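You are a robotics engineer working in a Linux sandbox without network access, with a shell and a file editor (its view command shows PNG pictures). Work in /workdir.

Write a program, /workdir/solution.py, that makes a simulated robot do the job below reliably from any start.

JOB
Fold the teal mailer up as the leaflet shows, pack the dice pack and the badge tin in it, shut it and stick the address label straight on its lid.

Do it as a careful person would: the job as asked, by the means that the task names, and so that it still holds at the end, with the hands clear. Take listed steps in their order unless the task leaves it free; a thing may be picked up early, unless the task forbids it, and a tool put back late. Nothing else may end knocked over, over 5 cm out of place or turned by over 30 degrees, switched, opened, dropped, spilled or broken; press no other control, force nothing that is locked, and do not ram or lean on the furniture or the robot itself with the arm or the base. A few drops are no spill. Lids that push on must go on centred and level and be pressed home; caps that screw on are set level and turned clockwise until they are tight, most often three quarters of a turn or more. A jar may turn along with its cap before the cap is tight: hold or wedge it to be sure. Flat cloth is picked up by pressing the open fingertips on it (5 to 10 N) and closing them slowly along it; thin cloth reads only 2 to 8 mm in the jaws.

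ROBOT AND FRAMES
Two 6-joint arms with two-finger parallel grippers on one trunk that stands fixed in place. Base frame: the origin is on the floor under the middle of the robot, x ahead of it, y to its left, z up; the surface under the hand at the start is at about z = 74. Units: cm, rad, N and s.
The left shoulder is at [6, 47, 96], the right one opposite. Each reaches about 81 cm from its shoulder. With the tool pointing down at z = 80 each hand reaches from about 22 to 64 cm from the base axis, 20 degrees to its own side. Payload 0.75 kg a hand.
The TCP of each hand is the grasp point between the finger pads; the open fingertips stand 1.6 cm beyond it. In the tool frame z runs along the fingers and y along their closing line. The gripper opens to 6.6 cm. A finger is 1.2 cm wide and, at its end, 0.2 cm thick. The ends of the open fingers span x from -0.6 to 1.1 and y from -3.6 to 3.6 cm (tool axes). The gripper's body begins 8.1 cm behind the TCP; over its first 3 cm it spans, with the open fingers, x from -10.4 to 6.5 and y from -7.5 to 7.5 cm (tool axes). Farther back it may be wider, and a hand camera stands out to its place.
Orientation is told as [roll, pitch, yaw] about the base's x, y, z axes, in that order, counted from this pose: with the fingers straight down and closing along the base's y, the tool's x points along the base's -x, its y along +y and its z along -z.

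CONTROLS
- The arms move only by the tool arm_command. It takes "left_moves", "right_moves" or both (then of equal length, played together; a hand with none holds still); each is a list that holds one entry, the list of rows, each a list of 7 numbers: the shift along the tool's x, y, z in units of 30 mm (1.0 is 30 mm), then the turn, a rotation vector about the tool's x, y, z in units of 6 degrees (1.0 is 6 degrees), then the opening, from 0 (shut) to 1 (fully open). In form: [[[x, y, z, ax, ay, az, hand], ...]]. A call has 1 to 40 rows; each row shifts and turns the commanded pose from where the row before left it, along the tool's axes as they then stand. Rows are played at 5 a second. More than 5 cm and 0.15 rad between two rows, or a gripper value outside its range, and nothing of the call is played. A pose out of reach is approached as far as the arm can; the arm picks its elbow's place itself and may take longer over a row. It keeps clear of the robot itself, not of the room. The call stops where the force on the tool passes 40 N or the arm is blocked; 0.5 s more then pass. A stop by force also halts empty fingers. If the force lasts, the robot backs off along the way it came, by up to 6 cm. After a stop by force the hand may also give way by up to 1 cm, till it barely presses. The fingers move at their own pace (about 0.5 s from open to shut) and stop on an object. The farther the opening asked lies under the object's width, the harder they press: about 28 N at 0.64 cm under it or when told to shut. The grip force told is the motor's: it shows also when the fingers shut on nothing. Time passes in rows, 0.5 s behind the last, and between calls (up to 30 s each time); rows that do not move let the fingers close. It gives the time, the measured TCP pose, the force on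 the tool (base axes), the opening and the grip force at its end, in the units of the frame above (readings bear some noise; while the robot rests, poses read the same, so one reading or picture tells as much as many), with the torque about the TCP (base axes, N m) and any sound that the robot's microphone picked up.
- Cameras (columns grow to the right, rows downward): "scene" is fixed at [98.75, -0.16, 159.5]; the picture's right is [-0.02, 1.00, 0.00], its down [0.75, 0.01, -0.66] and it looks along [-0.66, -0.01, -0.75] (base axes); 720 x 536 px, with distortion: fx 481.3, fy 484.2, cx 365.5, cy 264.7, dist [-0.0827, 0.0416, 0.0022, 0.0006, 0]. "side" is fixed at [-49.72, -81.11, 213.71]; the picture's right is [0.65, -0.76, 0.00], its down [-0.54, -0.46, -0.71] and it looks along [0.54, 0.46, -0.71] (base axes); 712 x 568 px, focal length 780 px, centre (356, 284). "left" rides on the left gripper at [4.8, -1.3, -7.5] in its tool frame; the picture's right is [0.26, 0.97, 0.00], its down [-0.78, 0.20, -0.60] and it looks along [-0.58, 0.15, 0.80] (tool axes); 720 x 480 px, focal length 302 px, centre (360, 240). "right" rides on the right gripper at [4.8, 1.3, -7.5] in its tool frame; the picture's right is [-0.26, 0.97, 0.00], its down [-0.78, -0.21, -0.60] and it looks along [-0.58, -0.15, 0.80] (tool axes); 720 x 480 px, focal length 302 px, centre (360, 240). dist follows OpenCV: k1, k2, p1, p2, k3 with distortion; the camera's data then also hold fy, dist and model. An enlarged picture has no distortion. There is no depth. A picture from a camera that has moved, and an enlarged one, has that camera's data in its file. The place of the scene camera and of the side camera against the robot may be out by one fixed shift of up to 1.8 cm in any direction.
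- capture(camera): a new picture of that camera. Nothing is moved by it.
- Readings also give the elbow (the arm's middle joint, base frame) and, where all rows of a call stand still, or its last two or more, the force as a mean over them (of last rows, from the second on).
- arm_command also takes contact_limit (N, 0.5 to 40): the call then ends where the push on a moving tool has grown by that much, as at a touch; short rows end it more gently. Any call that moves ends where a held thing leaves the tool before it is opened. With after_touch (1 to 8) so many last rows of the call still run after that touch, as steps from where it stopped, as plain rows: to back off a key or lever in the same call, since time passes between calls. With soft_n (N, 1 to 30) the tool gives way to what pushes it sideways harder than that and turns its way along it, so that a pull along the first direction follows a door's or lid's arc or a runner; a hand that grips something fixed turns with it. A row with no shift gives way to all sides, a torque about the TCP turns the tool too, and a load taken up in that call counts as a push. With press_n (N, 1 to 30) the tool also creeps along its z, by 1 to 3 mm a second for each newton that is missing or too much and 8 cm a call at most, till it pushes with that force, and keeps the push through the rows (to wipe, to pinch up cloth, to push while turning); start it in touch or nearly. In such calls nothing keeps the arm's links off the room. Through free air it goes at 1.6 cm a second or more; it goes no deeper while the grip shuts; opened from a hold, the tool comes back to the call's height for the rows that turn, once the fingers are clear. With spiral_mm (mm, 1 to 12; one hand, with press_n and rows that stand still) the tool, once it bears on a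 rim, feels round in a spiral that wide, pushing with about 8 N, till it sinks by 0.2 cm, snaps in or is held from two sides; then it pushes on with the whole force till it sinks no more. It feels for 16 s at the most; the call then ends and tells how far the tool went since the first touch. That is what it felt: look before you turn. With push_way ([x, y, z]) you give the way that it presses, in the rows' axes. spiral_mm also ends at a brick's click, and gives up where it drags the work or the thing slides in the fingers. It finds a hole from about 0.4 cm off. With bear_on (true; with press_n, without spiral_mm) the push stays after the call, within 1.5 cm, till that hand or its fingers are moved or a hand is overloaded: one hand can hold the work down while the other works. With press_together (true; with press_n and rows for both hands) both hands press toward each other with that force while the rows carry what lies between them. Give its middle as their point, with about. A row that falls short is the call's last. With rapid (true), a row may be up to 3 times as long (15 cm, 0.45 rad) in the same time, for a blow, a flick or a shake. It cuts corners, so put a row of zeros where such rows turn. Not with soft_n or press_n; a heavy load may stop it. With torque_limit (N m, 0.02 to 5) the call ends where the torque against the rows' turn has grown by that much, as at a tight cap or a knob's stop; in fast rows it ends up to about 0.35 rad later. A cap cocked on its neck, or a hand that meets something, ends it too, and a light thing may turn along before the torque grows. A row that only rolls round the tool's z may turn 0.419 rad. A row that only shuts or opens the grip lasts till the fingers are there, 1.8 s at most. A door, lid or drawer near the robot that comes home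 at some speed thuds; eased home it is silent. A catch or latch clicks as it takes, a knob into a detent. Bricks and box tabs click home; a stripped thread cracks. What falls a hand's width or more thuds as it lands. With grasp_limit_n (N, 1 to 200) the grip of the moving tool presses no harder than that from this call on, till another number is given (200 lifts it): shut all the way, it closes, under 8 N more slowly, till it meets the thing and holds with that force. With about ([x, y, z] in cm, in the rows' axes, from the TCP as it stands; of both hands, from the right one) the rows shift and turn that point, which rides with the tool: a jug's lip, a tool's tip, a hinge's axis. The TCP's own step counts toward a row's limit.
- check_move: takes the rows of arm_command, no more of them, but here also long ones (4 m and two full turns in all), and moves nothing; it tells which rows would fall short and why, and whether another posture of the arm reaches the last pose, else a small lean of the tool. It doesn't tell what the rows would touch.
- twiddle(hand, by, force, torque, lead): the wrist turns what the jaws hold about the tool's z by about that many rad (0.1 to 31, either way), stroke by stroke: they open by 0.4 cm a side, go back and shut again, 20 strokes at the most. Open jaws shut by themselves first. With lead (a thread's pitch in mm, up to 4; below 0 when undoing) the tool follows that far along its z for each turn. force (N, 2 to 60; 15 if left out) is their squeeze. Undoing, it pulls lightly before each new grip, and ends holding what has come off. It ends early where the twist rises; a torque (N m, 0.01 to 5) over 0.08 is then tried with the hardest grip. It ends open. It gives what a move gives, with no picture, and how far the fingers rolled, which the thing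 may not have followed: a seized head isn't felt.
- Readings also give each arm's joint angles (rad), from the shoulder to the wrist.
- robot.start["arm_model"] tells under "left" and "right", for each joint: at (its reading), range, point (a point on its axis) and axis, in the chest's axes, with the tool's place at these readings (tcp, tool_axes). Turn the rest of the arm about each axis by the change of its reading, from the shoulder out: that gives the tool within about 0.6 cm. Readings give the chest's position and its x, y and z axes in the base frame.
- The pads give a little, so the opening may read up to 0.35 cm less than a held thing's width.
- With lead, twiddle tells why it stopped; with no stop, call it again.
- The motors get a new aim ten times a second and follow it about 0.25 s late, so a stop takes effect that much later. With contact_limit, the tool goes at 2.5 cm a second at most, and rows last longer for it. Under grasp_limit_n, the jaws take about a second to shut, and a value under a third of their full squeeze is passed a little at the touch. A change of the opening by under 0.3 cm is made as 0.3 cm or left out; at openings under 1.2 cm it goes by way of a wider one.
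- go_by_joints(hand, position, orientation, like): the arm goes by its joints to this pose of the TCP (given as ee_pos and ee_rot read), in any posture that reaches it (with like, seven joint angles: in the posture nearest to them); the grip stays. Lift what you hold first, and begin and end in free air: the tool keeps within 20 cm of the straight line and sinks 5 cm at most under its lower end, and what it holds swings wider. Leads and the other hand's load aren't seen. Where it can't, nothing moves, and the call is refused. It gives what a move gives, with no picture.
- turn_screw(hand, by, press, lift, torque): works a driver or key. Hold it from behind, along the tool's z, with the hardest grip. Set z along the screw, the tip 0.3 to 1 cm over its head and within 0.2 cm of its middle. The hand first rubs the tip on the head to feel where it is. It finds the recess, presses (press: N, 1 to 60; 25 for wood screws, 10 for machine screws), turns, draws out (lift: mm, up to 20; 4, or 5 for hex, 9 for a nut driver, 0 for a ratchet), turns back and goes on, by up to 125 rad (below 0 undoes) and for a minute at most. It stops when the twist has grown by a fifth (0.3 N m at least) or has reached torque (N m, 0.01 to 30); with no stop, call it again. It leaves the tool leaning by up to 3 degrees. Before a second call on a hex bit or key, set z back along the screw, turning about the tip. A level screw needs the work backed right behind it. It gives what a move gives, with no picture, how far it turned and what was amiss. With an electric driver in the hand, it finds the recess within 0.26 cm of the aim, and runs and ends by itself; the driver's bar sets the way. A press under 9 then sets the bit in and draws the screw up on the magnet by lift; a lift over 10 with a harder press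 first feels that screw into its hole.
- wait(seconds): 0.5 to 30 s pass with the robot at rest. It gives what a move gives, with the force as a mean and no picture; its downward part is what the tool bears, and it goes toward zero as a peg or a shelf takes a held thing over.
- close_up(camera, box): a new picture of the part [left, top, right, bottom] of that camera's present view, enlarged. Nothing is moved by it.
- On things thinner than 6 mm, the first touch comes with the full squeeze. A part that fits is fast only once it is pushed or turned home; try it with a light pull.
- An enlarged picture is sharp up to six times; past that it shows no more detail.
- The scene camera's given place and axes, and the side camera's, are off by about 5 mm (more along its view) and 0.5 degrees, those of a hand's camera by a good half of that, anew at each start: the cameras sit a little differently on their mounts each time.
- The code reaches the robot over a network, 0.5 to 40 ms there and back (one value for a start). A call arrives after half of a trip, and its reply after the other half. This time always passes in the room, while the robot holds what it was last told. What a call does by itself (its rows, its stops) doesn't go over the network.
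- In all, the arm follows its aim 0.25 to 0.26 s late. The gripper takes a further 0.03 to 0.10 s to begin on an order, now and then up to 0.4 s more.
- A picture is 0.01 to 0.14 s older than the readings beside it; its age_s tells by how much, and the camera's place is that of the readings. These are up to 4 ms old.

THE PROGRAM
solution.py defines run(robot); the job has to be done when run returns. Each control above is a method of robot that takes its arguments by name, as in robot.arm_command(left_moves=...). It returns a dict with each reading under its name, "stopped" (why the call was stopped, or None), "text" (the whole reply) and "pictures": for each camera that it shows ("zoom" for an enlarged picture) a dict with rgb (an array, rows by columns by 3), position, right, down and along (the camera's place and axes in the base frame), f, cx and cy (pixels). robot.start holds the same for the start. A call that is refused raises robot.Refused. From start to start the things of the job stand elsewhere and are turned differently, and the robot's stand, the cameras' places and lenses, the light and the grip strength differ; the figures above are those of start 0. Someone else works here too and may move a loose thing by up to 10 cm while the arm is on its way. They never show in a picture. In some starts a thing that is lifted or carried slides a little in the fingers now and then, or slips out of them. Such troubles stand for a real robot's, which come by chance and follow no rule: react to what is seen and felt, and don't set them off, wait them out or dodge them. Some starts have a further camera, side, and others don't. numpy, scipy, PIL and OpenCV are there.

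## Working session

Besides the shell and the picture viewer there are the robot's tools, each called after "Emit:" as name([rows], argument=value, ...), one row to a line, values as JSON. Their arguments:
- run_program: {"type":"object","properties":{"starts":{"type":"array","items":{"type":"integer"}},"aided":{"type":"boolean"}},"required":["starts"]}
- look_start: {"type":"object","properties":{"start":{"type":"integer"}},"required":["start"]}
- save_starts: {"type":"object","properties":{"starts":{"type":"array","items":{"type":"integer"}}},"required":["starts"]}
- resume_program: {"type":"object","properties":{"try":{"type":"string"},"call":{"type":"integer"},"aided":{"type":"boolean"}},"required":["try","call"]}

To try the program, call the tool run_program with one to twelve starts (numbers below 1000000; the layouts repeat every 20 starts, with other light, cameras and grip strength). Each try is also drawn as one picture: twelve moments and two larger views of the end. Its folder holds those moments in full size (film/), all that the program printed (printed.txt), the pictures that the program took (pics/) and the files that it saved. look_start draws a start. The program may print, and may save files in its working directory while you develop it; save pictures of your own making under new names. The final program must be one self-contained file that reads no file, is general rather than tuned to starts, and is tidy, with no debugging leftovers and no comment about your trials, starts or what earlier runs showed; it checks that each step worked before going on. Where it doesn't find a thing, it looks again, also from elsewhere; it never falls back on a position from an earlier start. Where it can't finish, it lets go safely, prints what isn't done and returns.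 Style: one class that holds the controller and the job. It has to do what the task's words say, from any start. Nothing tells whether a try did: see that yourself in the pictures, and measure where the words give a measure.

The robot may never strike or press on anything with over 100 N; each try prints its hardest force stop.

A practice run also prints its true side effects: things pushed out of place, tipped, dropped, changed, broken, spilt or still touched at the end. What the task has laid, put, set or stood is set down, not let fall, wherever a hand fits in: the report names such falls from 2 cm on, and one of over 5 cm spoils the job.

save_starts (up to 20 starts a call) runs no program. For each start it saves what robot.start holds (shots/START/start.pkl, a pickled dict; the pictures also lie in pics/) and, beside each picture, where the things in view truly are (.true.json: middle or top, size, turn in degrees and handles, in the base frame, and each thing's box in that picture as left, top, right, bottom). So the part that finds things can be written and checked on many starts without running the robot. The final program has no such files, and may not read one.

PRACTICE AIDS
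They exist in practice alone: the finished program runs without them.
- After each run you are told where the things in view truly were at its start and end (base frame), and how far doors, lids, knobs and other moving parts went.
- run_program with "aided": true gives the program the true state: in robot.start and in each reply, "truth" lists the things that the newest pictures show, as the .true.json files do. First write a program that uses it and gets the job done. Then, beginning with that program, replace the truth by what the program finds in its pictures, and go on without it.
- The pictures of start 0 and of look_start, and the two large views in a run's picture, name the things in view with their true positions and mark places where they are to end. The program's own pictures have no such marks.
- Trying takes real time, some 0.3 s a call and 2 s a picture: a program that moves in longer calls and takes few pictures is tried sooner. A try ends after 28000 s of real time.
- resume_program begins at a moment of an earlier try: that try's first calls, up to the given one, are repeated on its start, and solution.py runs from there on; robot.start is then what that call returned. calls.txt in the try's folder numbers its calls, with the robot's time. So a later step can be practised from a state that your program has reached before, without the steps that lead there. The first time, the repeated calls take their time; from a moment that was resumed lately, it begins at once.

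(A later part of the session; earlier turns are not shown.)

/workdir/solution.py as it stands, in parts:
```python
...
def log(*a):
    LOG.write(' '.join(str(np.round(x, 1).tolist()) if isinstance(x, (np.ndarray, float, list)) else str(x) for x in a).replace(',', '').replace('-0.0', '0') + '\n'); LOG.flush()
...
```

Emit:
run_program(starts=[267], aided=true)

```text
start 267: the program ran to its end; ended at 523 s after 201 calls; force stops 0; side effects: none; picture: runs/161_start267/film.png
truly, at the start (base frame, cm): teal mailer middle [31.4, 11.4, 74.1], turned -105.0 degrees; dice pack middle [63.4, 46.9, 74.9], turned 8.0 degrees; teal mailer inside top [31.8, 11.3, 74.3], turned -105.0 degrees; badge tin middle [38.7, 37.7, 74.8], turned -76.0 degrees; address label middle [55.1, -38.6, 81.5], turned -109.0 degrees; teal mailer right back ear middle [36.3, -1.7, 74.1], turned to 0.0 degrees (shut 90.0, open 0.0); teal mailer right wall top middle [27.2, -3.6, 74.1], turned to 0.0 degrees (shut 90.0, open 0.0); teal mailer right outer wall middle [28.1, -0.4, 74.1], turned to -0.0 degrees (shut 90.0, open 0.0); teal mailer right inner wall middle [26.4, -6.7, 74.1], turned to 0.0 degrees (shut 90.0, open 0.0); teal mailer right lid wing middle [44.6, -3.0, 74.1], turned to 0.0 degrees (shut 90.0, open 0.0); teal mailer back wall middle [39.4, 9.2, 74.1], turned to -0.0 degrees (shut 90.0, open 0.0); teal mailer right front ear middle [20.4, 2.7, 74.1], turned to -0.0 degrees (shut 90.0, open 0.0); teal mailer left inner wall middle [36.4, 29.6, 74.1], turned to 0.0 degrees (shut 90.0, open 0.0); teal mailer lid middle [47.3, 7.0, 74.1], turned to -0.0 degrees (shut 90.0, open 0.0); teal mailer left wall top middle [35.5, 26.5, 74.1], turned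 to 0.0 degrees (shut 90.0, open 0.0); teal mailer left outer wall middle [34.6, 23.3, 74.1], turned to -0.0 degrees (shut 90.0, open 0.0)
truly, at the end (base frame, cm): teal mailer middle [37.7, 0.8, 74.1], turned -90.0 degrees; dice pack middle [63.4, 46.9, 74.9], turned 8.0 degrees; teal mailer inside top [38.1, 0.8, 74.3], turned -90.0 degrees; badge tin middle [38.7, 37.7, 74.8], turned -76.0 degrees; address label middle [55.1, -38.6, 81.5], turned -109.0 degrees; teal mailer left inner wall middle [37.6, 14.1, 82.1], turned to 1.4 degrees (shut 90.0, open 0.0); teal mailer left lid wing middle [44.3, 11.2, 85.3], turned to 2.7 degrees (shut 90.0, open 0.0); teal mailer right lid wing middle [44.5, -9.5, 85.3], turned to 0.3 degrees (shut 90.0, open 0.0); teal mailer left wall top middle [37.6, 14.1, 78.9], turned to 40.0 degrees (shut 90.0, open 0.0); teal mailer right inner wall middle [37.8, -18.0, 74.3], turned to 0.3 degrees (shut 90.0, open 0.0); teal mailer right front ear middle [31.1, -10.2, 77.0], turned to -32.4 degrees (shut 90.0, open 0.0); teal mailer left outer wall middle [37.6, 12.1, 76.4], turned to 48.2 degrees (shut 90.0, open 0.0); teal mailer left front ear middle [34.6, 9.8, 77.0], turned to 90.0 degrees (shut 90.0, open 0.0); teal mailer right wall top middle [37.8, -14.8, 74.2], turned to 1.1 degrees (shut 90.0, open 0.0); teal mailer tuck flap middle [45.4, 0.9, 93.0], turned to 0.1 degrees (shut 90.0, open 0.0); teal mailer left back ear middle [41.0, 9.9, 77.2], turned to 88.5 degrees (shut 90.0, open 0.0)
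truly, parts that move: teal mailer right back ear turns from 90 (shut) to 0 (open) degrees: 0 at the start, -77 to 0.2 on the way, -38.4 at the end; teal mailer right wall top turns from 90 (shut) to 0 (open) degrees: 0 at the start, -0.7 to 1.9 on the way, 1.1 at the end; teal mailer right outer wall turns from 90 (shut) to 0 (open) degrees: -0 at the start, -3.3 to 0.4 on the way, 0.3 at the end; teal mailer right inner wall turns from 90 (shut) to 0 (open) degrees: 0 at the start, 0 to 2.3 on the way, 0.3 at the end; teal mailer right lid wing turns from 90 (shut) to 0 (open) degrees: 0 at the start, 0 to 0.4 on the way, 0.3 at the end; teal mailer back wall turns from 90 (shut) to 0 (open) degrees: -0 at the start, -0.1 to 162.2 on the way, 82.7 at the end; teal mailer right front ear turns from 90 (shut) to 0 (open) degrees: -0 at the start, -68.8 to 0.3 on the way, -32.4 at the end; teal mailer left inner wall turns from 90 (shut) to 0 (open) degrees: 0 at the start, 0 to 4.1 on the way, 1.4 at the end
```

```bash
cd /workdir && dev/rd 161 1 201 L | grep -i " pry" | tail -8; dev/mk final && cmp solution.py /tmp/final_159.py && cmp solution.py runs/160_start267/solution.py && cmp solution.py runs/159_start244/solution.py && echo "final build restored, identical"; grep -c "pickle\|truth\|log.txt\|imwrite" solution.py; grep -n "^class \|^def run\|^import\|^from" solution.py
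```

```text
169 pry 455 | L w4.68 F -6 12 12 @ -21.9 -0.0 0.0 e -0.2 -0.0 -0.0
170 pry 456 | L w4.66 F -8 13 20 @ -21.9 -0.1 -0.1 e -0.2 -0.1 -0.1
171 pry 459 | L w4.61 F 9 -6 -6 @ -22.9 -0.0 4.8 e 0.2 -0.0 -0.2
173 pry 462 | L w4.70 F -10 16 13 @ -22.1 -0.1 0.0 e -0.4 -0.1 -0.0
174 pry 464 | L w4.70 F -7 12 8 @ -21.7 -0.0 -0.0 e -0.0 -0.0 -0.2
175 pry 465 | L w4.66 F -3 10 16 @ -21.7 -0.0 -0.0 e -0.0 -0.0 -0.1
176 pry 469 | L w4.61 F 3 -2 4 @ -22.9 0.0 5.2 e 0.1 0.0 0.1
177 pry_side 470 | L w4.61 F 2 -3 5 @ -23.0 -0.0 5.1 e 0.1 -0.0 0.0
final build restored, identical
0
7:import re
8:from contextlib import suppress
9:from itertools import cycle
11:import cv2
12:import numpy as np
13:from scipy.ndimage import map_coordinates
14:from scipy.optimize import least_squares
15:from scipy.spatial.transform import Rotation
390:class MailerPacker:
1715:def run(robot):
```

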